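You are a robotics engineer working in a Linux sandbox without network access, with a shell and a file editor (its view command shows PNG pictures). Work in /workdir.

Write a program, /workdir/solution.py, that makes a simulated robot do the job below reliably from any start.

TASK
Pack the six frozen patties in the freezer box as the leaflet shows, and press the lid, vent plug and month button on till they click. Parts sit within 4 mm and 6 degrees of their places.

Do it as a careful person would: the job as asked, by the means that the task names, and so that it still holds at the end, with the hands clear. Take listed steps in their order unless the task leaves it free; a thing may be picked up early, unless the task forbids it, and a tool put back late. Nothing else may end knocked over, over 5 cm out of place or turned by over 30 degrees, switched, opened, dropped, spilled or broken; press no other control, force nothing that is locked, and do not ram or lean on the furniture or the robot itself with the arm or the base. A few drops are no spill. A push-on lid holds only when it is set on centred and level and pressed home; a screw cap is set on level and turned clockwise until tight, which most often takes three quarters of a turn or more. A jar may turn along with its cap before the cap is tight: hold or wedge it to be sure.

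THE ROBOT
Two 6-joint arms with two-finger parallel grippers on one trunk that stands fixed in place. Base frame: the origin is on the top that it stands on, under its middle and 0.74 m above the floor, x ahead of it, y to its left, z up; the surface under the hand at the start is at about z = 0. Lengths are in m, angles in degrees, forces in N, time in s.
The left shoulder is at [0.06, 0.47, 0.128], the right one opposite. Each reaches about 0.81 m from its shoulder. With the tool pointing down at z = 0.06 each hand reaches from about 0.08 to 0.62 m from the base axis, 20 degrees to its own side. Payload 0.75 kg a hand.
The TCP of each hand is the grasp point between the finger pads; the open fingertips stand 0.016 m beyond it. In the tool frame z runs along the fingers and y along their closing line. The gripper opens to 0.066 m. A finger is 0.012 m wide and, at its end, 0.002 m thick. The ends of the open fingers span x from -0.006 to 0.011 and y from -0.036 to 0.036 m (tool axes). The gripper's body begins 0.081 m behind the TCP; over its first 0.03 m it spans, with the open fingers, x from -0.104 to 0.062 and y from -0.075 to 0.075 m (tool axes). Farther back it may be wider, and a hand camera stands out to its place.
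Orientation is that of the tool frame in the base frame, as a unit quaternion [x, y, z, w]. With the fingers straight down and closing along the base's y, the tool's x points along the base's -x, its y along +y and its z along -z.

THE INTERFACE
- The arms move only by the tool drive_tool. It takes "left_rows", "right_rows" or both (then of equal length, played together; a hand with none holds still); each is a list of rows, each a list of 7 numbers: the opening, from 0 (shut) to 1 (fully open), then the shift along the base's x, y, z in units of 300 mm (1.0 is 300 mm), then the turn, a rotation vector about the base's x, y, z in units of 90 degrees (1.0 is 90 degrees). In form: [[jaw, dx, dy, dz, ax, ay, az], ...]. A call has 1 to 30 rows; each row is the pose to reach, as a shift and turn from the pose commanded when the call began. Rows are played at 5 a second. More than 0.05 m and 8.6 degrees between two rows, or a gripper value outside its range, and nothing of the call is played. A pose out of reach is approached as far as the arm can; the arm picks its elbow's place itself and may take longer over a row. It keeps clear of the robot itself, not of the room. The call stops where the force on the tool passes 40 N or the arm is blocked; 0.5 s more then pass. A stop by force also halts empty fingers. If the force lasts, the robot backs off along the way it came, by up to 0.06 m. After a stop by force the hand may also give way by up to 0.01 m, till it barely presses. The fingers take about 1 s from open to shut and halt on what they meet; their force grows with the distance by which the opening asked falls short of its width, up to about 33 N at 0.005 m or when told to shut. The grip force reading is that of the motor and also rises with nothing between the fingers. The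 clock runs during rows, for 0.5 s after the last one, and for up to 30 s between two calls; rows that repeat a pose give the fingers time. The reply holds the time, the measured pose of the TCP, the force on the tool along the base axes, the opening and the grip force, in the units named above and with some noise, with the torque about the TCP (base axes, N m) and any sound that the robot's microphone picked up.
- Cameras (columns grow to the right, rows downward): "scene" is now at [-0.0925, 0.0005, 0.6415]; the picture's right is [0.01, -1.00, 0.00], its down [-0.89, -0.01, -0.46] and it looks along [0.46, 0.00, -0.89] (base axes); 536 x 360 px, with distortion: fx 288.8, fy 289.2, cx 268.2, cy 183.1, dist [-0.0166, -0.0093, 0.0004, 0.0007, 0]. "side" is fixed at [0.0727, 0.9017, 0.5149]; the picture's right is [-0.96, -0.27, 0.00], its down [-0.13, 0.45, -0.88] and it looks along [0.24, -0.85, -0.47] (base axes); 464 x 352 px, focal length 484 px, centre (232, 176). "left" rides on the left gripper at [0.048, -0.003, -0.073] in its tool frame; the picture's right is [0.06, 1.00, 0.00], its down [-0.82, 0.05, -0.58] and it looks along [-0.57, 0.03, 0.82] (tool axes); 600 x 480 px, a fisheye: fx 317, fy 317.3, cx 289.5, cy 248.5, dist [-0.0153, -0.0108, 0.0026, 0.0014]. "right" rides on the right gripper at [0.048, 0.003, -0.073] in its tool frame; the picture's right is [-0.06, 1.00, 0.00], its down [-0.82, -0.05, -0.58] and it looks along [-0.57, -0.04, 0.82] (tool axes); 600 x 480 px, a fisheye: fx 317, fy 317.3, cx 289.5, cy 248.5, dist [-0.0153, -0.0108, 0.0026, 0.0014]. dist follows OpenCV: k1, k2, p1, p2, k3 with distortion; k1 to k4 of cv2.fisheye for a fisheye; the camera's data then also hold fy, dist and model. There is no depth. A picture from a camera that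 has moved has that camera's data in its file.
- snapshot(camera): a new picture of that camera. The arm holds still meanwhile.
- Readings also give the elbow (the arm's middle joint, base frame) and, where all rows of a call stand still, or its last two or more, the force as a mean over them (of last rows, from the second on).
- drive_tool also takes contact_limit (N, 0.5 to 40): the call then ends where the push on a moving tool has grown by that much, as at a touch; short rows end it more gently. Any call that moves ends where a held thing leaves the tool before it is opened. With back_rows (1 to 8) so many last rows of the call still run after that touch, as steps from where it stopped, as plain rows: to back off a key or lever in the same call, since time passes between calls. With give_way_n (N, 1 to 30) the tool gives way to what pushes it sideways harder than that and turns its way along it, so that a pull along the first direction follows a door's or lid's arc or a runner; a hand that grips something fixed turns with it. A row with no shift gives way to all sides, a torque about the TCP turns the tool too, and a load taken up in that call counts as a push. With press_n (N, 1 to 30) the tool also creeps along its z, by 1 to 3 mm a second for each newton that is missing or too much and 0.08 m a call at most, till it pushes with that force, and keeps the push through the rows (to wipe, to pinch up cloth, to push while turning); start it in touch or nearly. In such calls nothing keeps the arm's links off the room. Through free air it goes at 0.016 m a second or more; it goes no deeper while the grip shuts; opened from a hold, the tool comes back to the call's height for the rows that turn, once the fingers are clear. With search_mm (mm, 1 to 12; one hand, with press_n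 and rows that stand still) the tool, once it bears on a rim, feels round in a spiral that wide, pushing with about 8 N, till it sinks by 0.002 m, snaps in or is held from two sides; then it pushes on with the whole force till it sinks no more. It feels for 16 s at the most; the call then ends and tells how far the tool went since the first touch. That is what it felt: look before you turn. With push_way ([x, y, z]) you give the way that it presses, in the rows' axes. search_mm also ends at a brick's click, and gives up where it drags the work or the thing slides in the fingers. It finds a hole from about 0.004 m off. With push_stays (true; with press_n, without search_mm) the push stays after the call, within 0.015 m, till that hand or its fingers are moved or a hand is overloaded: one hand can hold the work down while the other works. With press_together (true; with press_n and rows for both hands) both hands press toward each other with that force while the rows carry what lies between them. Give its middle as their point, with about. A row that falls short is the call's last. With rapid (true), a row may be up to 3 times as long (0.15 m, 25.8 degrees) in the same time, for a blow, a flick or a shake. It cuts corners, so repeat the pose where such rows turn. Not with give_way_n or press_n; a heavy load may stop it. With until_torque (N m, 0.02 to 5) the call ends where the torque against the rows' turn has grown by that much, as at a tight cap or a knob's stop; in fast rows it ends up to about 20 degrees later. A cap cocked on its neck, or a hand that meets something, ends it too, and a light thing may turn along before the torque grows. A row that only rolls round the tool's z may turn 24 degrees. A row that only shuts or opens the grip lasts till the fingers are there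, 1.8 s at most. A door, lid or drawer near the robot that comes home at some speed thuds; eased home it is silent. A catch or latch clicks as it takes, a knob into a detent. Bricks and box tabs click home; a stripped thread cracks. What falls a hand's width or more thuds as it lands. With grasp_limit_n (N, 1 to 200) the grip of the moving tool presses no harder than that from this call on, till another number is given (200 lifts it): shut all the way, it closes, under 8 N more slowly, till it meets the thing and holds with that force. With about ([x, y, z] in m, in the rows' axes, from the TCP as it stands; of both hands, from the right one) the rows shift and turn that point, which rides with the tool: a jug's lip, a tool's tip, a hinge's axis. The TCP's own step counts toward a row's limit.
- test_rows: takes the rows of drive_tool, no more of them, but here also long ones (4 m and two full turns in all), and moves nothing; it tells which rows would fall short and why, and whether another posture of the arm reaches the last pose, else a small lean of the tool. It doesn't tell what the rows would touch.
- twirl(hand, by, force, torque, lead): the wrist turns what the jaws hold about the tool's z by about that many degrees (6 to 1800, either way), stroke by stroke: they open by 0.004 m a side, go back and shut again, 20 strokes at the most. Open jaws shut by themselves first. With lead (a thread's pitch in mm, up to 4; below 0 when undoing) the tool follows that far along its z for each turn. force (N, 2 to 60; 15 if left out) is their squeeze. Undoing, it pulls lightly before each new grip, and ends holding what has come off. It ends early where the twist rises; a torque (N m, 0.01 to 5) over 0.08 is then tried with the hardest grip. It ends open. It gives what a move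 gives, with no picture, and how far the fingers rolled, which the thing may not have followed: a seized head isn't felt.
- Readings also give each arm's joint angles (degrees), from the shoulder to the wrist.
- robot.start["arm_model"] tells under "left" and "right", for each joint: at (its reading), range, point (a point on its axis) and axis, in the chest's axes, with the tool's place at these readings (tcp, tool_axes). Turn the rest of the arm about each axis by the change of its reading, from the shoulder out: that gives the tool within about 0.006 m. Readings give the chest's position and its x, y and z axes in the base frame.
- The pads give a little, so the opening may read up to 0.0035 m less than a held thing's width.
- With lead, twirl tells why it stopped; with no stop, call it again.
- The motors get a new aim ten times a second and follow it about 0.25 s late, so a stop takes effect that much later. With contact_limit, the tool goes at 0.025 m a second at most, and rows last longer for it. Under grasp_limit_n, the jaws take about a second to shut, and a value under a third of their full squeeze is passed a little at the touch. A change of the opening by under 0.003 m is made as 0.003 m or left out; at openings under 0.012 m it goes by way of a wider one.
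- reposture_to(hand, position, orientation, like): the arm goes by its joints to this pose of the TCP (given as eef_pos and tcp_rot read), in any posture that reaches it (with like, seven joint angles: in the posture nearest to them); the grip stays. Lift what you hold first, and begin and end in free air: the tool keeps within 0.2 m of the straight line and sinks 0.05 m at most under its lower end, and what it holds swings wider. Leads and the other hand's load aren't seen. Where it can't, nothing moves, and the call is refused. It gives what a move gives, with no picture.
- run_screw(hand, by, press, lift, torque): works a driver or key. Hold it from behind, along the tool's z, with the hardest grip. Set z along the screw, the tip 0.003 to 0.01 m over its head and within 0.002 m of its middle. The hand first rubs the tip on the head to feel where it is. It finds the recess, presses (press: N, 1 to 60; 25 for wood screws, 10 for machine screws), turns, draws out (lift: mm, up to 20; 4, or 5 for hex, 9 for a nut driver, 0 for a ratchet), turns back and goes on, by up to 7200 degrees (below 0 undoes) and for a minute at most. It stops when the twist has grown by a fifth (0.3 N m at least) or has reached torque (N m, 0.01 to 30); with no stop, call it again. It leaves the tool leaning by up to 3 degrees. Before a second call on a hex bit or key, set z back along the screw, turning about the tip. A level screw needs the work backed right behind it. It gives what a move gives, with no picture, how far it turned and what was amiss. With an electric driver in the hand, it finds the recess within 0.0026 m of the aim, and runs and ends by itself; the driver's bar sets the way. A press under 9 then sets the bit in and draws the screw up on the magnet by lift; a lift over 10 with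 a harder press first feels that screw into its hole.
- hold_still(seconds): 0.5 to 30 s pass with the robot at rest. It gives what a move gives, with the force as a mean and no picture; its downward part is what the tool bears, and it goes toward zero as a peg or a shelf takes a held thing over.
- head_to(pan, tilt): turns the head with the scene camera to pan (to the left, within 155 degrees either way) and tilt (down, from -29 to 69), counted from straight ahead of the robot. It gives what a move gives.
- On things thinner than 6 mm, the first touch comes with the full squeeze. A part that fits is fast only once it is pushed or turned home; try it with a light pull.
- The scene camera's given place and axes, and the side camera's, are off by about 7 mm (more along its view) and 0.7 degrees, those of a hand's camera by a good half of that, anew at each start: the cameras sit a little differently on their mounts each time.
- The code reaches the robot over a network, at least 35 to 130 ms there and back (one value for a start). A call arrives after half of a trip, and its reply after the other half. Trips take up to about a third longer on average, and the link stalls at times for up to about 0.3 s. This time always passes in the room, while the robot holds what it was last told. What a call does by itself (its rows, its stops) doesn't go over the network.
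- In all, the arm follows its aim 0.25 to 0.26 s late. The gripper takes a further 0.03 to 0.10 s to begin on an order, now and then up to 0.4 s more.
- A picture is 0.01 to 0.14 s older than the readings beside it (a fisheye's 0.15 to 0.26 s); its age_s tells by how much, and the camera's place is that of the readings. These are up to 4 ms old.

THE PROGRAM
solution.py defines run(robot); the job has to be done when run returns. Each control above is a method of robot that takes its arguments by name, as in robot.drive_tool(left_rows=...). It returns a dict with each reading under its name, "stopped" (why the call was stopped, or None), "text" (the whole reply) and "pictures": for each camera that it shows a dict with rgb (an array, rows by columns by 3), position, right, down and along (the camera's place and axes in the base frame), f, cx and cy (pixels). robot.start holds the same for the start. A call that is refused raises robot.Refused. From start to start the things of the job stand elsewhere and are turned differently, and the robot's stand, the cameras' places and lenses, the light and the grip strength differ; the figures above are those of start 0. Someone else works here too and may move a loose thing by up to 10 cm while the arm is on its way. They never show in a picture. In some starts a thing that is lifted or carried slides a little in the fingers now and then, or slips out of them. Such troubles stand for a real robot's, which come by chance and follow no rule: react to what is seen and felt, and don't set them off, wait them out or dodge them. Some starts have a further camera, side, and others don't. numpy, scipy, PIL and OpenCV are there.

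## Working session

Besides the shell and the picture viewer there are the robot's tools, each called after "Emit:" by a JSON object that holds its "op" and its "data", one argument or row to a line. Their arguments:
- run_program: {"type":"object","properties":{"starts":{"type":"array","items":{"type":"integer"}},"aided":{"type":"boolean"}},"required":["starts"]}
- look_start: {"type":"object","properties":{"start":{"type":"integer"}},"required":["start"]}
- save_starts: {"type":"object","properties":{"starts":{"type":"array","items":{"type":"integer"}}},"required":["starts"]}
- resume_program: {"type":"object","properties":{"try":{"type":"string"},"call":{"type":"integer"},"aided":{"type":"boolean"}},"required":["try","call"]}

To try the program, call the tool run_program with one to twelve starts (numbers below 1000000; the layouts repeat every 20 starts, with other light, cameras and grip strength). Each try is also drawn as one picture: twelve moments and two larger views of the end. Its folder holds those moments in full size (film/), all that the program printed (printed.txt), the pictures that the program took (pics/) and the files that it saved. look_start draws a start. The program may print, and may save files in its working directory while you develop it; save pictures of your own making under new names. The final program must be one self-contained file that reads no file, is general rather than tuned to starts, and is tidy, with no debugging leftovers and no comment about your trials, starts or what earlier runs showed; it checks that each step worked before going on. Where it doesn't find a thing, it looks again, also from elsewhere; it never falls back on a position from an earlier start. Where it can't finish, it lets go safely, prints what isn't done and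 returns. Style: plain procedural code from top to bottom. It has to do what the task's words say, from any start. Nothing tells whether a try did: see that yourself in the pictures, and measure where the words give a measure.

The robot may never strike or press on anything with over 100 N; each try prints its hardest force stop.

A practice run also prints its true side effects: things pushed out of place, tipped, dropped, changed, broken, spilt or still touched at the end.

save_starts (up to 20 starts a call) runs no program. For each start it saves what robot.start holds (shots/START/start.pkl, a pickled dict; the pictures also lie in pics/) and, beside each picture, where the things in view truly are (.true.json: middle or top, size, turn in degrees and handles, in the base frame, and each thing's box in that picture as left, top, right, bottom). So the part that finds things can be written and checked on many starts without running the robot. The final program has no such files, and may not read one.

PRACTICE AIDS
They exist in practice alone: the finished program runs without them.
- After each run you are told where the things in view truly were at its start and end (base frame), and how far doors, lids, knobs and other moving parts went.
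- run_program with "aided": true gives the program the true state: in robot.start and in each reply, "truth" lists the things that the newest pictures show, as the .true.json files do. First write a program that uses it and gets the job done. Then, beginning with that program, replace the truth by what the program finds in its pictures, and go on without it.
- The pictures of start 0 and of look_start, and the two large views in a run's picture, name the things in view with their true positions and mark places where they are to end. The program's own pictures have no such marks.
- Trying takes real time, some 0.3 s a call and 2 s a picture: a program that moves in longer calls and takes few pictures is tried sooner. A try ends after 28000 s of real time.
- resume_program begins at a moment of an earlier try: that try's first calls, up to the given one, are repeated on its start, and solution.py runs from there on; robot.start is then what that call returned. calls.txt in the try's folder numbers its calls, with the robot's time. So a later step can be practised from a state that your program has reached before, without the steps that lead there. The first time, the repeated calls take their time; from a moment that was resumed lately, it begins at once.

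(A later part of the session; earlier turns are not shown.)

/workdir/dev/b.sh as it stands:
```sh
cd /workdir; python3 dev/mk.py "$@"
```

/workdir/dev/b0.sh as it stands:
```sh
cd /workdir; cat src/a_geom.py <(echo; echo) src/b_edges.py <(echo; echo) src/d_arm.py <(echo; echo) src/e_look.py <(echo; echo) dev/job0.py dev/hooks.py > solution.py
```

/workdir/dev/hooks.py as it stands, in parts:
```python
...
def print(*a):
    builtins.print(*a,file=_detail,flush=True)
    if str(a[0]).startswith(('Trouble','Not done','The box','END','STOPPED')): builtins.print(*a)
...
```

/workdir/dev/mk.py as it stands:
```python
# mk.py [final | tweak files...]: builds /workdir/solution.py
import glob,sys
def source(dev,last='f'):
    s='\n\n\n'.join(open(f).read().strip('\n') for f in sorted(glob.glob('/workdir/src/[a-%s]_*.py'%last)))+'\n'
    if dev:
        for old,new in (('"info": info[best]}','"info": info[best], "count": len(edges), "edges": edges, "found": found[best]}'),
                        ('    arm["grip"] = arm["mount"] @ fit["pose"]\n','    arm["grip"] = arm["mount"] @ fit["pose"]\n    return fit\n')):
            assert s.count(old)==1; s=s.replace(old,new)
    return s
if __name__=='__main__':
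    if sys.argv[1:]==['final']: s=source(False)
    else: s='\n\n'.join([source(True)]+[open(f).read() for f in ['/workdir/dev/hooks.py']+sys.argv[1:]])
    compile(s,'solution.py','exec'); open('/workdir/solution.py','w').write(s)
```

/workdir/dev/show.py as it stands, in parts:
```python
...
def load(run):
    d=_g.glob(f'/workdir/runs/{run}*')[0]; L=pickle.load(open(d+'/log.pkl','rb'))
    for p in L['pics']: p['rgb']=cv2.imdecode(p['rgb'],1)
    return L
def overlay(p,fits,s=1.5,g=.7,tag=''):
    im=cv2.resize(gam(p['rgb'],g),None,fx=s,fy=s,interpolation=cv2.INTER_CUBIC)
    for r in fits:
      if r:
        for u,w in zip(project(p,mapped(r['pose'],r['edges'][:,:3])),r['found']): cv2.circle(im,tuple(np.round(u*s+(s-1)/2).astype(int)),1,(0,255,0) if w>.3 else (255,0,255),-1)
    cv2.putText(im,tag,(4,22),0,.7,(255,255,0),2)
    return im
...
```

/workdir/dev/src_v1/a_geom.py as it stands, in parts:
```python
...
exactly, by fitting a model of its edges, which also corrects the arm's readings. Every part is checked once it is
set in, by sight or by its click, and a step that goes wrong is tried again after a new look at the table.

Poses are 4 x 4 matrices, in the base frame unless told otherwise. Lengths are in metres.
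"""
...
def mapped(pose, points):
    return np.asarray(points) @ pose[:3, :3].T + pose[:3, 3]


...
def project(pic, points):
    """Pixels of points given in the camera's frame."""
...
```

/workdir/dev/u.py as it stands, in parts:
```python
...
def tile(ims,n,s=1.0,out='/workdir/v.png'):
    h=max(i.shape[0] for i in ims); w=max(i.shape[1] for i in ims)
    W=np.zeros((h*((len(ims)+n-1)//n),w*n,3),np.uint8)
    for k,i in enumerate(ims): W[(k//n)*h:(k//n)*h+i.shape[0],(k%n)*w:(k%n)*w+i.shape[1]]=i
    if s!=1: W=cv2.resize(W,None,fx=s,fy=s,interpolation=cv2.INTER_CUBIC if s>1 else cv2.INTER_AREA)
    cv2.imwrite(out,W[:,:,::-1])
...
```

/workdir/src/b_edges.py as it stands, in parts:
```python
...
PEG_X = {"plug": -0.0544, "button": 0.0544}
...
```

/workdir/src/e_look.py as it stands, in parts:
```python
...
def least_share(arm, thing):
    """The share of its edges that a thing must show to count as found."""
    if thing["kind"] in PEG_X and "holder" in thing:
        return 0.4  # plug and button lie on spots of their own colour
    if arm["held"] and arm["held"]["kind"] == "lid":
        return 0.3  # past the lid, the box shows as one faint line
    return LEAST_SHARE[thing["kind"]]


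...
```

```bash
cd /workdir && ls runs/030_start205 runs/030_start205/pics | tail -60; cat runs/030_start205/printed.txt; cat dev/hooks.py; cat dev/tw_fling.py
```

```text
463_left.json
463_left.png
496_left.json
496_left.png
498_left.json
498_left.png
501_left.json
501_left.png
517_scene.json
517_scene.png
520_left.json
520_left.png
525_scene.json
525_scene.png
529_left.json
529_left.png
533_scene.json
533_scene.png
536_left.json
536_left.png
541_right.json
541_right.png
543_right.json
543_right.png
545_right.json
545_right.png
549_scene.json
549_scene.png
552_left.json
552_left.png
557_scene.json
557_scene.png
561_left.json
561_left.png
565_scene.json
565_scene.png
568_left.json
568_left.png
570_left.json
570_left.png
572_left.json
572_left.png
575_scene.json
575_scene.png
578_left.json
578_left.png
583_scene.json
583_scene.png
587_left.json
587_left.png
591_scene.json
591_scene.png
594_left.json
594_left.png
599_right.json
599_right.png
601_right.json
601_right.png
603_right.json
603_right.png
Trouble: TEST drop plug share 0.07 at [0.186 0.539 0.122]
Trouble: TEST drop plug share 0.49 at [0.21  0.399 0.12 ]
Trouble: TEST drop button share 0.35 at [ 0.149 -0.058  0.125]
Trouble: TEST drop button share 0.76 at [0.201 0.02  0.128]
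Trouble: the fingers missed the button
Trouble: the button is not where it was
Trouble: the button is not where it was
Trouble: the button is not where it was
Not done: button.
END [1215.9, 553]
# ---- practice only
from itertools import takewhile
import pickle, time, traceback
LOG={'drive':[],'fits':[],'pics':[]}
TRUE={'freezer box':'box','patty rack':'rack','frozen patty':'patty','freezer box lid':'lid','vent plug':'plug','month button':'button'}
NOW=[0,0]
import builtins
_detail=open('detail.txt','w')
def print(*a):
    builtins.print(*a,file=_detail,flush=True)
    if str(a[0]).startswith(('Trouble','Not done','The box','END','STOPPED')): builtins.print(*a)
def install(rig):
    g=globals(); rb=rig['robot']
    def keep(pic):
        for i,p in enumerate(LOG['pics']):
            if p['rgb'] is pic['rgb']: return i
        LOG['pics'].append({k:v for k,v in pic.items() if isinstance(k,str)}); return len(LOG['pics'])-1
    class P:
        start=rb.start; Refused=rb.Refused; last=None
        def __getattr__(s,n):
            def call(**k):
                r=getattr(rb,n)(**k); s.last=r; NOW[0]=r.get('time_s',NOW[0]); NOW[1]+=1
                if n=='snapshot':
                    p=list(r['pictures'].values())[0]; p['truth']=r.get('truth'); p['call']=NOW[1]
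                    if k['camera']=='scene': print('  [%d] scene'%keep(p))
                if r.get('stopped'): print('STOPPED',NOW,r['stopped'])
                for line in r['text'].split('\n'):
                    if 'heard' in line.lower(): print('SOUND',NOW,line)
                return r
            return call
    rig['robot']=proxy=P()
    s0=g['send']
    def send(rig,arm,commands,still=1,**o):
        j0,p0=arm['joints'].copy(),arm['play'].copy(); h=arm['name']; goal=arm.pop('goal',None)
        try: s0(rig,arm,commands,still,**o)
        finally:
            r=proxy.last
            if h+'_ft_force' in r: LOG['drive'].append(dict(h=h,j0=j0,p0=p0,jg=goal,cmd=commands[-1] if commands else j0+p0,j1=arm['joints'].copy(),n=len(commands),F=np.r_[arm['force'],r[h+'_moment']],held=arm['held'] and arm['held']['kind'],t=r['time_s'],op=arm['opening'],call=NOW[1],T=tool_pose(arm),by=[f.name for f in traceback.extract_stack()[-6:-1]]))
    g['send']=send
    d0=g['drive']
    def drive(rig,arm,path):
        j=arm['joints']
        for T in path[::4]+path[-1:]: j=joints_for(arm,T,j)
        arm['goal']=j; d0(rig,arm,path)
    g['drive']=drive
    t0=g['take_picture']
    def take_picture(rig,arm):
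        pic=t0(rig,arm); pic['h']=arm['name']; pic['opening']=arm['opening']; pic['cam']=tool_pose(arm)@arm['mount']; pic['mount']=arm['mount']; keep(pic); return pic
    g['take_picture']=take_picture
    l0=g['locate']
    def locate(arm,pic,thing,span,others=(),**k):
        before=pickle.dumps((arm,thing,span,others,k)); old=thing['pose']
        f=l0(arm,pic,thing,span,others,**k); i=keep(pic)
        LOG['fits'].append(dict(pic=i,what=thing['kind'],fit=f,before=before,cam=tool_pose(arm)@arm['mount'],pose=thing['pose']))
        msg=''
        if f:
            msg=('' if 'state' in f else 'ASKEW %.0f '%tilt_of(thing['pose']))+'%.2f n%d at %s %.1f moved %s'%(f['share'],f['count'],np.round(thing['pose'][:3,3]*1e3,1),yaw_of(thing['pose']),np.round(gap(thing['pose'],old)[[0,1,2,5]]*[1e3,1e3,1e3,57.3],1))
        c=[t for t in pic.get('truth') or [] if TRUE.get(t['name'])==thing['kind']]
        if c:
            tr=min(c,key=lambda t:norm(np.r_[t['centre'][:2],t['foot_top_z'][0]]-thing['pose'][:3,3])); msg+=' true %s z%s y%s t%s'%(tr['centre'][:2],tr['foot_top_z'][0],tr['yaw'],tr.get('tilt'))
        print('  [%d] %s %s%s'%(i,thing['kind'],'' if f else 'NOT FOUND',msg))
        return f
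    g['locate']=locate
    j0=g['judge_lie']
    def judge_lie(arm,pic,thing,span):
        LOG.setdefault('extra',[]).append((keep(pic),dict(thing),pickle.dumps(arm))); j0(arm,pic,thing,span); print('  [%d] lie'%keep(pic),thing['lie'])
    g['judge_lie']=judge_lie
    m0=g['measure_grip']
    def measure_grip(arm,pic):
        before=pickle.dumps(arm); old=arm['grip']; f=None; k=arm['held']['kind']
        try: f=m0(arm,pic)
        finally:
            i=keep(pic); LOG['fits'].append(dict(pic=i,what='held '+k,fit=f,before=before,grip=arm['grip']))
            print('  [%d] held %s'%(i,k),'NOT FOUND' if not f else '%.2f n%d at %s change %s'%(f['share'],f['count'],np.round(arm['grip'][:3,3]*1e3,1),np.round(gap(arm['grip'],old)*([1e3]*3+[57.3]*3),1)))
        return f
    g['measure_grip']=measure_grip
    f0=g['fit_fingers']
    def fit_fingers(pic,*a):
        f=f0(pic,*a); LOG['fits'].append(dict(pic=keep(pic),what='fingers',fit=f)); print('  fingers',f and '%.2f'%f['share']); return f
    g['fit_fingers']=fit_fingers
    def trace(name,show):
        f0=g[name]
        def f(rig,*a,**k):
            if name in ('deliver','survey'): print('=====',name,NOW,show(rig,*a) if name=='deliver' else '')
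            r=f0(rig,*a,**k)
            if name!='deliver': print('   >',name,show(rig,*a),np.round(r,4) if isinstance(r,float) else '')
            return r
        g[name]=f
    miss=lambda arm,T:np.round(gap(T,tool_pose(arm))*([1e3]*3+[57.3]*3),1)
    trace('deliver',lambda rig,arm,t,*a:(t['kind'],np.round(t['pose'][:2,3],3).tolist()))
    trace('check_seat',lambda rig,arm,t:'off %s %s'%(t['kind'],np.round((t['pose']-rig['box']['pose']@t['seat'])[:3,3]*1e3,1)))
    trace('drag',lambda rig,arm,d:'%s F %s'%(np.round(d[:2]*1e3,1),' '.join('%.0f'%d['F'][2] for d in LOG['drive'][-18:] if 'drag' in d['by'])))
    trace('survey',lambda rig,*a:'leaflet %s '%np.round(rig['leaflet'],3)+' '.join('%s%s'%(t['kind'],np.round(t['pose'][:2,3]*1e3).astype(int)) for t in rig['loose']))
    trace('lower',lambda rig,arm,T,*a:'z %.4f miss %s F %s'%(T[2,3],miss(arm,T),arm['force']))
    trace('grasp',lambda rig,arm,*a:'%s %s yaw %.0f wrist %.0f lean %.0f room %.3f opening %.4f'%(a[0]['kind'],arm['name'],yaw_of(tool_pose(arm)),unrolled(arm,tool_pose(arm))[3],57.3*unrolled(arm,tool_pose(arm))[5],room(rig,arm,tool_pose(arm)),arm['opening']))
    trace('press',lambda rig,arm,*a:' '.join('%.0f'%d['F'][2] for d in list(takewhile(lambda d:'press' in d['by'],LOG['drive'][::-1]))[::-1]))
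    trace('release',lambda rig,arm,*a:'opening %.4f'%[d for d in LOG['drive'] if 'set_jaw' in d['by']][-1]['op'])
    LOG['rig']=rig
def dump():
    rig=LOG.pop('rig'); LOG['arms']={a['name']:a for a in rig['arms']}
    for p in LOG['pics']: p['rgb']=cv2.imencode('.png',p['rgb'])[1]
    pickle.dump(LOG,open('log.pkl','wb'))
    print('END',NOW)
np.set_printoptions(suppress=True,linewidth=170)

_insist,_run=insist,run
def insist(rig,*a):
    if 'rig' not in LOG:
        install(rig); globals().get('tweak',lambda rig:0)(rig)
    return _insist(rig,*a)
def run(robot):
    try: _run(robot)
    finally: dump()
# lid and caps only; each cap is let go, leaned, somewhere on its way (twice)
ORDER[:]=['lid','plug','button']
SHARE=(0.0,0.8)
def tweak(rig):
    g=globals(); s0=g['set_down']; rng=np.random.default_rng(int(abs(rig['robot'].start['left_eef_pos'][0])*1e4)); seen=[]
    def set_down(rig,arm,holder,seat):
        k=arm['held']['kind']
        if k in PEG_X and seen.count(k)<2:
            seen.append(k); share=rng.uniform(*SHARE)
            goal=holding_at(arm,at_height(holder['pose']@seat,0.122),max(SEAT_TURNS[k],key=lambda t:ease(rig,arm,holding_at(arm,at_height(holder['pose']@seat,0.09),t))))
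            rise(rig,arm,goal[2,3]); p=unrolled(arm,between(arm,tool_pose(arm),goal,share)); move(rig,arm,rolled(arm,p))
            q=p.copy(); q[5]+=np.radians(rng.choice([-1,1])*rng.uniform(20,45))
            if room(rig,arm,rolled(arm,q))>0.01 and q[1]>0.2 and q[5]<0.8: move(rig,arm,rolled(arm,q))
            t=arm['held']; let_go(arm); set_jaw(rig,arm,min(arm['opening']+0.01,0.066)); move(rig,arm,rolled(arm,p)); set_jaw(rig,arm,0.0)
            raise Trouble('TEST drop %s share %.2f at %s'%(k,share,np.round(t['pose'][:3,3],3)))
        return s0(rig,arm,holder,seat)
    g['set_down']=set_down
```

View /workdir/runs/030_start205/pics/575_scene.png

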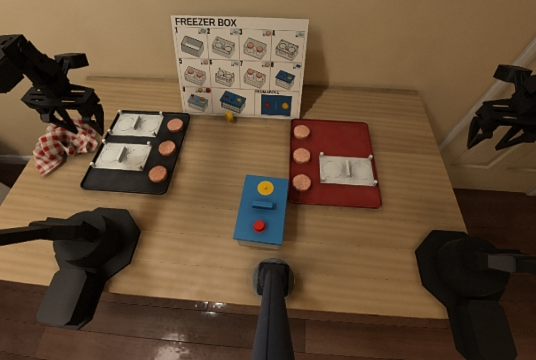

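```bash
cd /workdir && tail -90 runs/030_start205/detail.txt | cut -c1-200
```

```text
  [39] lie 0
  [39] button 0.81 n134 at [113.8 -96.7   1. ] 0.0 moved [-16.2  -6.7  -1.    0. ] true [0.106, -0.093] z0.0 y158.0 t0
  [40] button 0.86 n135 at [113.8 -96.9   1.3] 0.0 moved [-0.1 -0.3  0.3  0. ] true [0.106, -0.093] z0.0 y158.0 t0
   > lower z 0.0218 miss [-1.2  0.2  0.1 -0.1  0.1  0.1] F [0.5 1.7 4.4] -0.0001
   > grasp button right yaw 70 wrist -11 lean 0 room 0.031 opening 0.0353 
  [41] held button 0.88 n115 at [ 2.2 -0.1 19.1] change [-0.6 -0.1  0.1 -0.  -0.8 -0. ]
SOUND [677.1, 330] heard: thud
Trouble: TEST drop button share 0.35 at [ 0.149 -0.058  0.125]
===== survey [685.6, 334] 
  [42] scene
  [43] lid 0.99 n174 at [190.5  41.1  76.3] -1.0 moved [25.5  1.1 -0.8  5. ] true [0.167, 0.038] z0.065 y-3.0 t0
   > survey leaflet [0.585 0.166] button[118 -60] 
  [44] lid 0.96 n169 at [179.2  33.   77.3] -4.5 moved [-11.3  -8.1   1.1  -3.5] true [0.167, 0.038] z0.065 y-3.0 t0
===== deliver [721.8, 346] ('button', [0.118, -0.06])
  [45] lie 0
  [45] button 0.70 n136 at [104.3 -66.7   1.7] 0.0 moved [-13.2  -6.7  -0.3   0. ] true [0.095, -0.063] z0.0 y-64.0 t0
  [46] button 0.86 n135 at [103.6 -66.5   1.4] 0.0 moved [-0.7  0.2 -0.3 -0. ] true [0.095, -0.063] z0.0 y-64.0 t0
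   > lower z 0.0219 miss [ 0.   0.9  0.1  0.3 -0.   0. ] F [0.8 2.1 4.7] -0.0001
   > grasp button right yaw 70 wrist -14 lean 0 room 0.011 opening 0.0350 
  [47] held button 0.94 n113 at [ 1.6 -0.1 20.2] change [-1.2 -0.1 -0.  -0.  -0.9 -0. ]
Trouble: TEST drop button share 0.76 at [0.201 0.02  0.128]
===== survey [767.7, 369] 
  [48] scene
  [49] lid 0.99 n174 at [190.5  40.8  76.3] -1.1 moved [25.5  0.8 -0.8  4.9] true [0.167, 0.038] z0.065 y-3.0 t0
   > survey leaflet [0.585 0.166]  
  [50] lid 0.99 n153 at [190.9  40.7  76.3] -1.4 moved [ 0.4 -0.1 -0.  -0.4] true [0.167, 0.038] z0.065 y-3.0 t0
  [50] button 0.47 n135 at [245.3  43.1  78. ] -1.4 moved [0.  3.8 1.7 0. ] true [0.531, 0.188] z-0.003 y40.0 t90
   > check_seat off button [0.  3.8 1.7] 
   > lower z 0.1098 miss [ 0.5  0.7 -0.5 -0.1  0.1  0.1] F [ 0.4 -1.7  3.4] 0.0005
   > press 4 3 4 3 3 11 14 16 16 16 20 18 19 21 28 32 27 33 34 37 2 
  [51] lid 1.00 n138 at [191.4  39.1  76.4] -1.7 moved [ 0.5 -1.6  0.1 -0.3] true [0.168, 0.037] z0.065 y-4.0 t0
  [51] button 0.47 n135 at [245.7  41.2  78.4] -1.7 moved [-0.1  3.7  1.9  0. ] true [0.531, 0.188] z-0.003 y40.0 t90
   > check_seat off button [-0.1  3.7  1.9] 
   > lower z 0.1099 miss [ 0.4 -0.7  0.4 -0.1 -0.   0.2] F [0.1 1.4 1.1] -0.0004
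   > press 4 0 4 4 5 12 13 15 16 19 16 20 18 22 24 24 32 35 5 
  [52] lid 1.00 n139 at [191.6  38.4  76.2] -1.8 moved [ 0.2 -0.7 -0.2 -0.1] true [0.168, 0.036] z0.065 y-4.0 t0
  [52] button 0.47 n135 at [246.   40.4  78.1] -1.8 moved [0.1 3.7 1.9 0. ] true [0.531, 0.188] z-0.003 y40.0 t90
   > check_seat off button [0.1 3.7 1.9] 
===== deliver [891.5, 445] ('button', [0.246, 0.04])
  [53] lie 0
  [53] button 0.47 n135 at [243.1  40.6  78.1] -1.8 moved [-3.   0.2  0.  -0. ] true [0.531, 0.188] z-0.003 y40.0 t90
  [54] button 0.50 n135 at [249.   37.1  78. ] -1.8 moved [ 5.9 -3.6 -0.1  0. ] true [0.531, 0.188] z-0.003 y40.0 t90
   > lower z 0.0985 miss [-0.8 -1.2  1.8 -0.1  0.   0.1] F [ 0.9 -3.2  4.2] -0.0018
Trouble: the fingers missed the button
===== survey [925.1, 461] 
  [55] scene
  [56] lid 1.00 n170 at [191.2  39.6  75.9] -1.4 moved [26.2 -0.4 -1.3  4.6] true [0.168, 0.037] z0.065 y-3.0 t0
  [57] scene
  [58] lid 1.00 n170 at [191.3  39.5  75.9] -1.5 moved [26.3  2.  -1.3  4.5] true [0.168, 0.037] z0.065 y-3.0 t0
  [59] scene
  [60] lid 1.00 n166 at [191.3  39.5  75.9] -1.4 moved [23.8 -3.  -1.2  4.6] true [0.168, 0.037] z0.065 y-3.0 t0
   > survey leaflet [0.586 0.167] button[317  -1] 
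  [61] lid 0.96 n169 at [179.4  32.2  77.2] -4.8 moved [-12.   -7.3   1.3  -3.4] true [0.168, 0.037] z0.065 y-3.0 t0
===== deliver [1014.1, 489] ('button', [0.317, -0.001])
  [62] lie 0
  [62] button NOT FOUND true [0.531, 0.188] z-0.003 y40.0 t90
  [63] lie 0
  [63] button NOT FOUND true [0.531, 0.188] z-0.003 y40.0 t90
Trouble: the button is not where it was
===== survey [1024.1, 493] 
  [64] scene
  [65] lid 0.99 n172 at [191.4  39.4  75.9] -1.4 moved [23.9 -0.6 -1.2  4.6] true [0.168, 0.037] z0.065 y-3.0 t0
  [66] scene
  [67] lid 1.00 n169 at [191.4  39.4  76. ] -1.4 moved [26.4  1.9 -1.2  4.6] true [0.168, 0.037] z0.065 y-3.0 t0
  [68] scene
  [69] lid 1.00 n167 at [191.4  39.4  76. ] -1.5 moved [23.9 -3.1 -1.2  4.5] true [0.168, 0.037] z0.065 y-3.0 t0
   > survey leaflet [0.586 0.167] button[317  79] 
===== deliver [1094.7, 516] ('button', [0.317, 0.079])
  [70] lie 0
  [70] button NOT FOUND true [0.531, 0.188] z-0.003 y40.0 t90
  [71] lie 0
  [71] button NOT FOUND true [0.531, 0.188] z-0.003 y40.0 t90
Trouble: the button is not where it was
===== survey [1106.9, 520] 
  [72] scene
  [73] lid 1.00 n169 at [191.4  39.4  76. ] -1.5 moved [26.4 -0.6 -1.2  4.5] true [0.168, 0.037] z0.065 y-3.0 t0
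  [74] scene
  [75] lid 1.00 n169 at [191.4  39.3  76. ] -1.5 moved [26.4  1.8 -1.1  4.5] true [0.168, 0.037] z0.065 y-3.0 t0
  [76] scene
  [77] lid 1.00 n167 at [191.4  39.4  76. ] -1.5 moved [23.9 -3.1 -1.1  4.5] true [0.168, 0.037] z0.065 y-3.0 t0
   > survey leaflet [0.586 0.167] button[317  -1] 
  [78] lid 0.96 n168 at [179.4  32.3  77.3] -4.8 moved [-12.   -7.1   1.3  -3.4] true [0.168, 0.037] z0.065 y-3.0 t0
===== deliver [1194.3, 547] ('button', [0.317, -0.001])
  [79] lie 0
  [79] button NOT FOUND true [0.531, 0.188] z-0.003 y40.0 t90
  [80] lie 0
  [80] button NOT FOUND true [0.531, 0.188] z-0.003 y40.0 t90
Trouble: the button is not where it was
Not done: button.
END [1215.9, 553]
```

```bash
cd /workdir && ls runs/030_start205/pics | head -120 | grep png | tr '\n' ' '; cat dev/dl.py | head -40; cat dev/show.py | head -40; cat dev/u.py | head -60
```

```text
000_left.png 000_right.png 000_scene.png 000_side.png 004_right.png 009_left.png 013_scene.png 016_left.png 020_left.png 024_left.png 056_left.png 063_right.png 066_right.png 069_right.png 080_right.png 086_right.png 089_right.png 091_right.png 132_left.png 135_left.png 139_left.png 149_left.png 161_scene.png 164_left.png 168_left.png 171_left.png 181_left.png 193_scene.png 196_left.png 198_left.png 202_left.png 232_left.png 236_left.png 263_left.png 266_left.png 292_left.png 295_left.png 305_left.png 312_left.png 314_left.png 317_left.png 327_left.png 355_right.png 357_right.png 360_right.png 370_right.png 385_scene.png 388_left.png 393_right.png 395_right.png 399_right.png 408_right.png 422_scene.png 425_left.png 427_left.png 463_left.png 496_left.png 498_left.png 501_left.png 517_scene.png import sys; sys.path.insert(0,'/workdir/dev')
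from show import *
L=load(sys.argv[1]); a,b=int(sys.argv[2]),int(sys.argv[3])
for i,e in list(enumerate(L['drive']))[a:b]:
    arm=L['arms'][e['h']]; T1=chain(arm,e['j1'])[0]; m=gap(T1,chain(arm,e['jg'])[0]); D=np.degrees
    print(i,e['h'][0],(e['held'] or '-')[:3],'n%d'%e['n'],np.round(T1[:3,3]*1e3).astype(int),'dq',np.round(D(e['jg']-e['j0'])[:3],2),'p0',np.round(D(e['p0'][:3]),2),'err',np.round(D(e['j1']-e['jg']),2),'mm',np.round(m[:3]*1e3,1),'Fz',e['F'][2],'op',e['op'])
import sys; sys.path.insert(0,'/workdir/dev')
from u import *
import glob as _g
np.set_printoptions(suppress=True,linewidth=170)
import mk; exec(mk.source(True,'f'))
def load(run):
    d=_g.glob(f'/workdir/runs/{run}*')[0]; L=pickle.load(open(d+'/log.pkl','rb'))
    for p in L['pics']: p['rgb']=cv2.imdecode(p['rgb'],1)
    return L
def overlay(p,fits,s=1.5,g=.7,tag=''):
    im=cv2.resize(gam(p['rgb'],g),None,fx=s,fy=s,interpolation=cv2.INTER_CUBIC)
    for r in fits:
      if r:
        for u,w in zip(project(p,mapped(r['pose'],r['edges'][:,:3])),r['found']): cv2.circle(im,tuple(np.round(u*s+(s-1)/2).astype(int)),1,(0,255,0) if w>.3 else (255,0,255),-1)
    cv2.putText(im,tag,(4,22),0,.7,(255,255,0),2)
    return im
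if __name__=='__main__':
    L=load(sys.argv[1]); ids=[int(x) for x in sys.argv[2].split(',')]; s=float(sys.argv[3]) if len(sys.argv)>3 else 1
    n=int(sys.argv[4]) if len(sys.argv)>4 else (2 if len(ids)<=4 else 3)
    tile([overlay(L['pics'][i],[f['fit'] for f in L['fits'] if f['pic']==i and len(sys.argv)<6],s,tag=str(i)) for i in ids],n)
import pickle,cv2,numpy as np,glob,os,json
from scipy.spatial.transform import Rotation as Rot
def L(run,n): return pickle.load(open(f'/workdir/runs/{run}/{n}.pkl','rb'))
def pic(r): return list(r['pictures'].values())[0]
def gam(im,g=0.6): return (255*(im/255.)**g).astype(np.uint8)
def tile(ims,n,s=1.0,out='/workdir/v.png'):
    h=max(i.shape[0] for i in ims); w=max(i.shape[1] for i in ims)
    W=np.zeros((h*((len(ims)+n-1)//n),w*n,3),np.uint8)
    for k,i in enumerate(ims): W[(k//n)*h:(k//n)*h+i.shape[0],(k%n)*w:(k%n)*w+i.shape[1]]=i
    if s!=1: W=cv2.resize(W,None,fx=s,fy=s,interpolation=cv2.INTER_CUBIC if s>1 else cv2.INTER_AREA)
    cv2.imwrite(out,W[:,:,::-1])
def camT(p):
    R=np.array([p['right'],p['down'],p['along']]).T
    U,_,V=np.linalg.svd(R); T=np.eye(4); T[:3,:3]=U@V; T[:3,3]=p['position']; return T
def toolT(r,h):
    T=np.eye(4); T[:3,:3]=Rot.from_quat(r[h+'_tcp_rot']).as_matrix(); T[:3,3]=r[h+'_eef_pos']; return T
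def app(T,P): return np.asarray(P)@T[:3,:3].T+T[:3,3]
inv=np.linalg.inv
def proj(p,P):
    x,y,z=P[...,0],P[...,1],P[...,2]
    k=p.get('dist',[0]*5)
    if p.get('model')=='fisheye':
        r=np.hypot(x,y)+1e-12; t=np.arctan2(r,z); t2=t*t
        d=t*(1+t2*(k[0]+t2*(k[1]+t2*(k[2]+t2*k[3]))))/r
        a,b=x*d,y*d
    else:
        a,b=x/z,y/z; r2=a*a+b*b; g=1+r2*(k[0]+r2*(k[1]+r2*k[4]))
        a,b=a*g+2*k[2]*a*b+k[3]*(r2+2*a*a),b*g+k[2]*(r2+2*b*b)+2*k[3]*a*b
    return np.stack([p['f']*a+p['cx'],p.get('fy',p['f'])*b+p['cy']],-1)
def rect(p,Tco,o,ax,ay,nx,ny,res):
    g=np.array(o)+np.arange(nx)[None,:,None]*res*np.array(ax)+np.arange(ny)[:,None,None]*res*np.array(ay)
    uv=proj(p,app(Tco,g)).astype(np.float32)
    return cv2.remap(p['rgb'],uv[...,0],uv[...,1],cv2.INTER_CUBIC)
def grid(im,step,col=(0,255,0)):
    im=im.copy()
    im[::step,::2]=col; im[::2,::step]=col
    return im
def unproj(p,uv):
    uv=np.asarray(uv,float); a=(uv[...,0]-p['cx'])/p['f']; b=(uv[...,1]-p['cy'])/p.get('fy',p['f']); k=p.get('dist',[0]*5)
    if p.get('model')=='fisheye':
        d=np.hypot(a,b)+1e-12; t=d.copy()
        for _ in range(6): t2=t*t; t=d/(1+t2*(k[0]+t2*(k[1]+t2*(k[2]+t2*k[3]))))
        return np.stack([a/d*np.sin(t),b/d*np.sin(t),np.cos(t)],-1)
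    v=np.stack([a,b,np.ones_like(a)],-1)
    for _ in range(6):
        e=uv-proj(p,v); v[...,0]+=e[...,0]/p['f']; v[...,1]+=e[...,1]/p['f']
    return v/np.linalg.norm(v,axis=-1,keepdims=True)
def samp(im,uv): return cv2.remap(im,uv[...,0].astype(np.float32),uv[...,1].astype(np.float32),cv2.INTER_LINEAR,borderMode=cv2.BORDER_REPLICATE)
```

```bash
cd /workdir && cat > dev/spot.py <<'EOF'
import sys; sys.path.insert(0,'/workdir/dev')
from show import *
ims=[]
for run in ['030_start205','030_start206','030_start208','025_start1023','025_start1028']:
    L=load(run)
    for f in L['fits']:
        if f['what'] in PEG_X and f['fit']:
            arm,thing,span,others,k=pickle.loads(f['before'])
            if 'holder' not in thing: continue
            p=L['pics'][f['pic']]; c=project(p,mapped(f['fit']['pose'],[[0,0,0.007]]))[0].astype(int)
            im=overlay(p,[],1,0.8)[max(c[1]-90,0):c[1]+90,max(c[0]-90,0):c[0]+90].copy()
            cv2.putText(im,'%s %d %.2f'%(run[-4:],f['pic'],f['fit']['share']),(2,14),0,.5,(255,255,255),1)
            ims.append(im)
tile(ims[:24],6,1.0)
print(len(ims))
EOF
python3 dev/spot.py
```

```text
14
```

View /workdir/v.png

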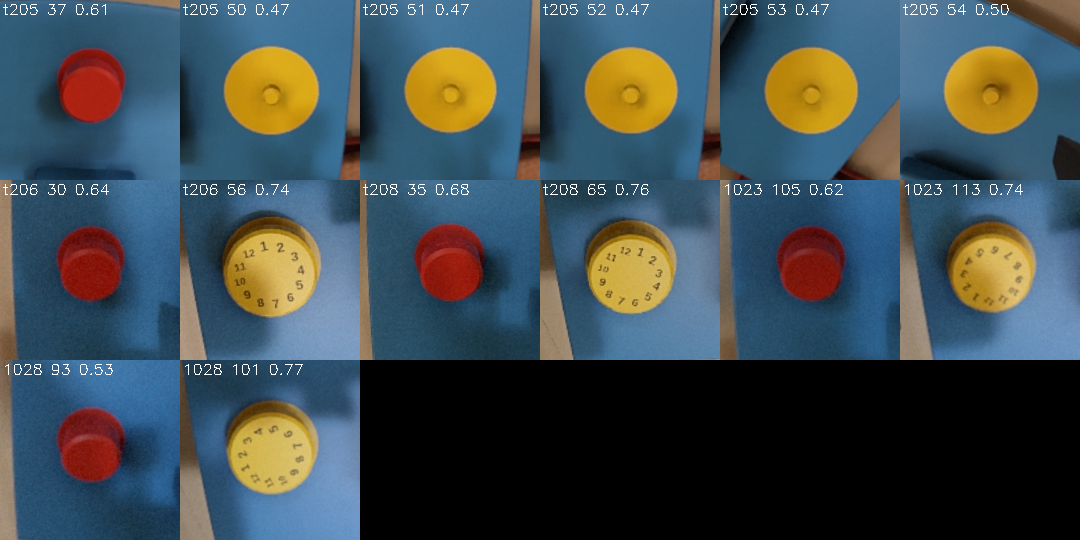

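```bash
cd /workdir && cat > dev/spot2.py <<'EOF'
import re,glob
out={'plug':[],'button':[]}
for f in sorted(glob.glob('/workdir/runs/0[2-3]*/detail.txt')):
    L=open(f).read().split('\n')
    for i,l in enumerate(L):
        m=re.match(r'\s+> check_seat off (plug|button)',l)
        if m:
            s=re.match(r'\s+\[\d+\] \w+ ([\d.]+)',L[i-1])
            if s: out[m[1]].append((float(s[1]),f.split('/')[-2]))
for k,v in out.items(): print(k,len(v),sorted(v)[:12])
EOF
python3 dev/spot2.py; cat dev/leaf.py | head -30; ls start0/pics; cat shots/0/pics/*scene.true.json 2>/dev/null | head -c 3000
```

```text
plug 46 [(0.47, '025_start1025'), (0.48, '027_start2019'), (0.51, '023_start125'), (0.52, '022_start128'), (0.52, '024_start1017'), (0.52, '025_start1026'), (0.53, '022_start131'), (0.53, '024_start1019'), (0.53, '025_start1028'), (0.54, '022_start125'), (0.54, '023_start127'), (0.55, '022_start126')]
button 45 [(0.47, '030_start205'), (0.47, '030_start205'), (0.47, '030_start205'), (0.67, '024_start1018'), (0.68, '023_start125'), (0.69, '022_start131'), (0.69, '025_start1024'), (0.69, '025_start1031'), (0.7, '022_start132'), (0.7, '023_start132'), (0.7, '024_start1000'), (0.7, '024_start1001')]
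from show import *
import glob,json
for i in range(40):
    p=pickle.load(open(f'/workdir/shots/{i}/start.pkl','rb'))['pictures']['scene']
    t=json.load(open(glob.glob(f'/workdir/shots/{i}/pics/*scene*.true.json')[0])); t=t if isinstance(t,list) else t['things']
    c=[x['centre'] for x in t if 'leaflet' in x['name']]
    l=sight_leaflet(p); print(i,np.round((l-np.array(c[0][:2])+[.096,0])*1e3),end='; ')
print()
for r in sorted(glob.glob('/workdir/runs/01[12]*')):
    L=load(r.split('/')[-1]); print(r,[np.round(sight_leaflet(p),3).tolist() for p in L['pics'] if 'h' not in p])
000_left.json
000_left.png
000_right.json
000_right.png
000_scene.json
000_scene.png
000_side.json
000_side.png
{"time_s": 0.0, "things": [{"name": "freezer box", "centre": [0.317, -0.007, 0.037], "size": [0.172, 0.11, 0.073], "yaw": 12.0, "tilt": 0, "foot_top_z": [0.0, 0.073], "box": [246, 113, 304, 191]}, {"name": "patty rack", "centre": [0.345, 0.358, 0.015], "size": [0.163, 0.101, 0.022], "yaw": -90.0, "tilt": 0, "foot_top_z": [0.004, 0.026], "box": [99, 128, 171, 165]}, {"name": "frozen patty", "centre": [0.282, 0.219, 0.012], "size": [0.054, 0.053, 0.016], "yaw": -90.0, "tilt": 0, "foot_top_z": [0.004, 0.02], "box": [174, 157, 196, 178]}, {"name": "frozen patty", "centre": [0.382, 0.219, 0.012], "size": [0.054, 0.053, 0.016], "yaw": 40.0, "tilt": 0, "foot_top_z": [0.004, 0.02], "box": [180, 127, 201, 145]}, {"name": "patty rack", "centre": [0.482, 0.358, 0.015], "size": [0.163, 0.101, 0.022], "yaw": -90.0, "tilt": 0, "foot_top_z": [0.004, 0.026], "box": [114, 92, 179, 124]}, {"name": "frozen patty", "centre": [0.482, 0.219, 0.012], "size": [0.054, 0.053, 0.016], "yaw": -20.0, "tilt": 0, "foot_top_z": [0.004, 0.02], "box": [185, 99, 205, 117]}, {"name": "frozen patty", "centre": [0.282, -0.219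, 0.012], "size": [0.054, 0.053, 0.016], "yaw": 110.0, "tilt": 0, "foot_top_z": [0.004, 0.02], "box": [345, 159, 367, 180]}, {"name": "patty rack", "centre": [0.341, -0.358, 0.015], "size": [0.163, 0.101, 0.022], "yaw": -90.0, "tilt": 0, "foot_top_z": [0.004, 0.026], "box": [372, 132, 444, 169]}, {"name": "frozen patty", "centre": [0.382, -0.219, 0.012], "size": [0.054, 0.053, 0.016], "yaw": 50.0, "tilt": 0, "foot_top_z": [0.004, 0.02], "box": [341, 128, 362, 147]}, {"name": "frozen patty", "centre": [0.482, -0.219, 0.012], "size": [0.054, 0.053, 0.016], "yaw": -180.0, "tilt": 0, "foot_top_z": [0.004, 0.02], "box": [337, 101, 357, 118]}, {"name": "freezer box lid", "centre": [0.48, -0.351, 0.019], "size": [0.18, 0.118, 0.029], "yaw": -90.0, "tilt": 0, "foot_top_z": [0.004, 0.033], "box": [359, 94, 430, 129]}, {"name": "vent plug", "centre": [0.152, 0.235, 0.007], "size": [0.024, 0.024, 0.014], "yaw": -84.0, "tilt": 0, "foot_top_z": [0.0, 0.015], "box": [165, 210, 177, 222]}, {"name": "month button", "centre": [0.037, -0.278, 0.007], "size": [0.036, 0.036, 0.014], "yaw": 132.0, "tilt": 0, "foot_top_z": [0.0, 0.015], "box": [388, 259, 408, 278]}, {"name": "red tray", "centre": [0.382, -0.315, 0.006], "size": [0.27, 0.33, 0.012], "yaw": -90.0, "tilt": 0, "foot_top_z": [0.0, 0.012], "box": [331, 92, 453, 194]}, {"name": "black tray", "centre": [0.382, 0.315, 0.006], "size": [0.27, 0.33, 0.012], "yaw": -90.0, "tilt": 0, "foot_top_z": [0.0, 0.012], "box": [91, 92, 211, 193]}, {"name": "freezer box leaflet", "centre": [0.643, 0.0, 0.133], "size": [0.42, 0.193, 0.265], "yaw": -90.0, "tilt": 0, "foot_top_z": [0.0, 0.265], "box": [194, -7, 355, 95]}]}
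```

View /workdir/start0/pics/000_scene.png

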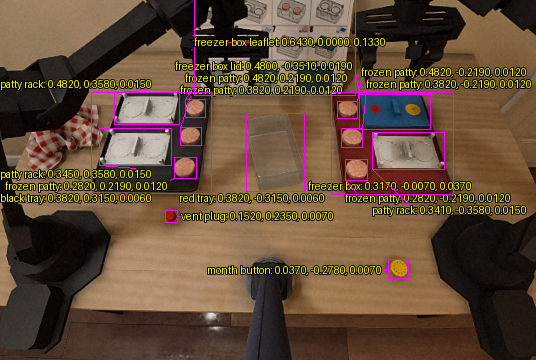

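```bash
cd /workdir && python3 - <<'EOF'
p='src/e_look.py'; s=open(p).read()
old='''        return 0.4  # plug and button lie on spots of their own colour
'''
new='''        return {"plug": 0.4, "button": 0.55}[thing["kind"]]  # they lie on spots of their own colour
'''
assert s.count(old)==1; open(p,'w').write(s.replace(old,new))
p='src/a_geom.py'; s=open(p).read()
old='''set in, by sight or by its click, and a step that goes wrong is tried again after a new look at the table.
'''
new='''set in, by sight or by its click, and a step that goes wrong is tried again after a new look at the table.
A plug or button that has fallen over is turned upright first.
'''
assert s.count(old)==1; open(p,'w').write(s.replace(old,new))
EOF
bash dev/b.sh final && awk 'length>120' solution.py | wc -l; wc -l solution.py; grep -nE "open\(|pickle|truth|TEST|debug|start [0-9]|trial" solution.py; python3 -m pyflakes solution.py 2>&1 | head; python3 - <<'EOF'
import ast,re
s=open('/workdir/solution.py').read(); t=ast.parse(s)
names=[n.name for n in t.body if isinstance(n,(ast.FunctionDef,ast.ClassDef))]
for n in t.body:
    if isinstance(n,ast.Assign):
        for x in ast.walk(n.targets[0]):
            if isinstance(x,ast.Name): names.append(x.id)
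print([n for n in names if len(re.findall(r'\b%s\b'%n,s))<2])
print([n for n in set(names) if names.count(n)>1])
EOF
cp solution.py dev/final_v2.py; rm -rf dev/src_v2; cp -r src dev/src_v2; cat dev/chk.py; df -h /workdir | tail -1
```

```text
0
1629 solution.py
python3.13: No module named pyflakes
['run']
[]
# chk.py < lines "start  box x y yaw | rack x y yaw  patty x y  patty x y | (three times) | lid x y yaw  plug x y  button x y" in mm
import sys,numpy as np
for line in sys.stdin:
    P=[list(map(float,p.split())) for p in line.split('|')]
    if len(P)<5: continue
    s,bx,by,ba=P[0]; b=np.array([bx,by]); u=lambda a:np.array([np.cos(np.radians(a)),np.sin(np.radians(a))])
    off=lambda p,c,a,r:min(np.linalg.norm(p-c-k*r*u(a)) for k in (1,-1)); turn=lambda a:abs((a-ba+90)%180-90)
    R=[(np.array(p[:2]),p[2],np.array(p[3:]).reshape(-1,2)) for p in P[1:4]]; l=P[4]
    print('%d rack %.1f mm %.0f deg | patty to ring %.1f, to box %.1f | lid %.1f mm %.0f deg | caps %.1f'%(s,max(np.linalg.norm(r[0]-b) for r in R),max(turn(r[1]) for r in R),
      max(off(p,r[0],r[1],43.5) for r in R for p in r[2]),max(off(p,b,ba,43.5) for r in R for p in r[2]),np.linalg.norm(l[:2]-b),turn(l[2]),max(off(np.array(p),np.array(l[:2]),l[2],54.4) for p in (l[3:5],l[5:7]))))
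/dev/vda        252G  6.7G   75G   9% /
```

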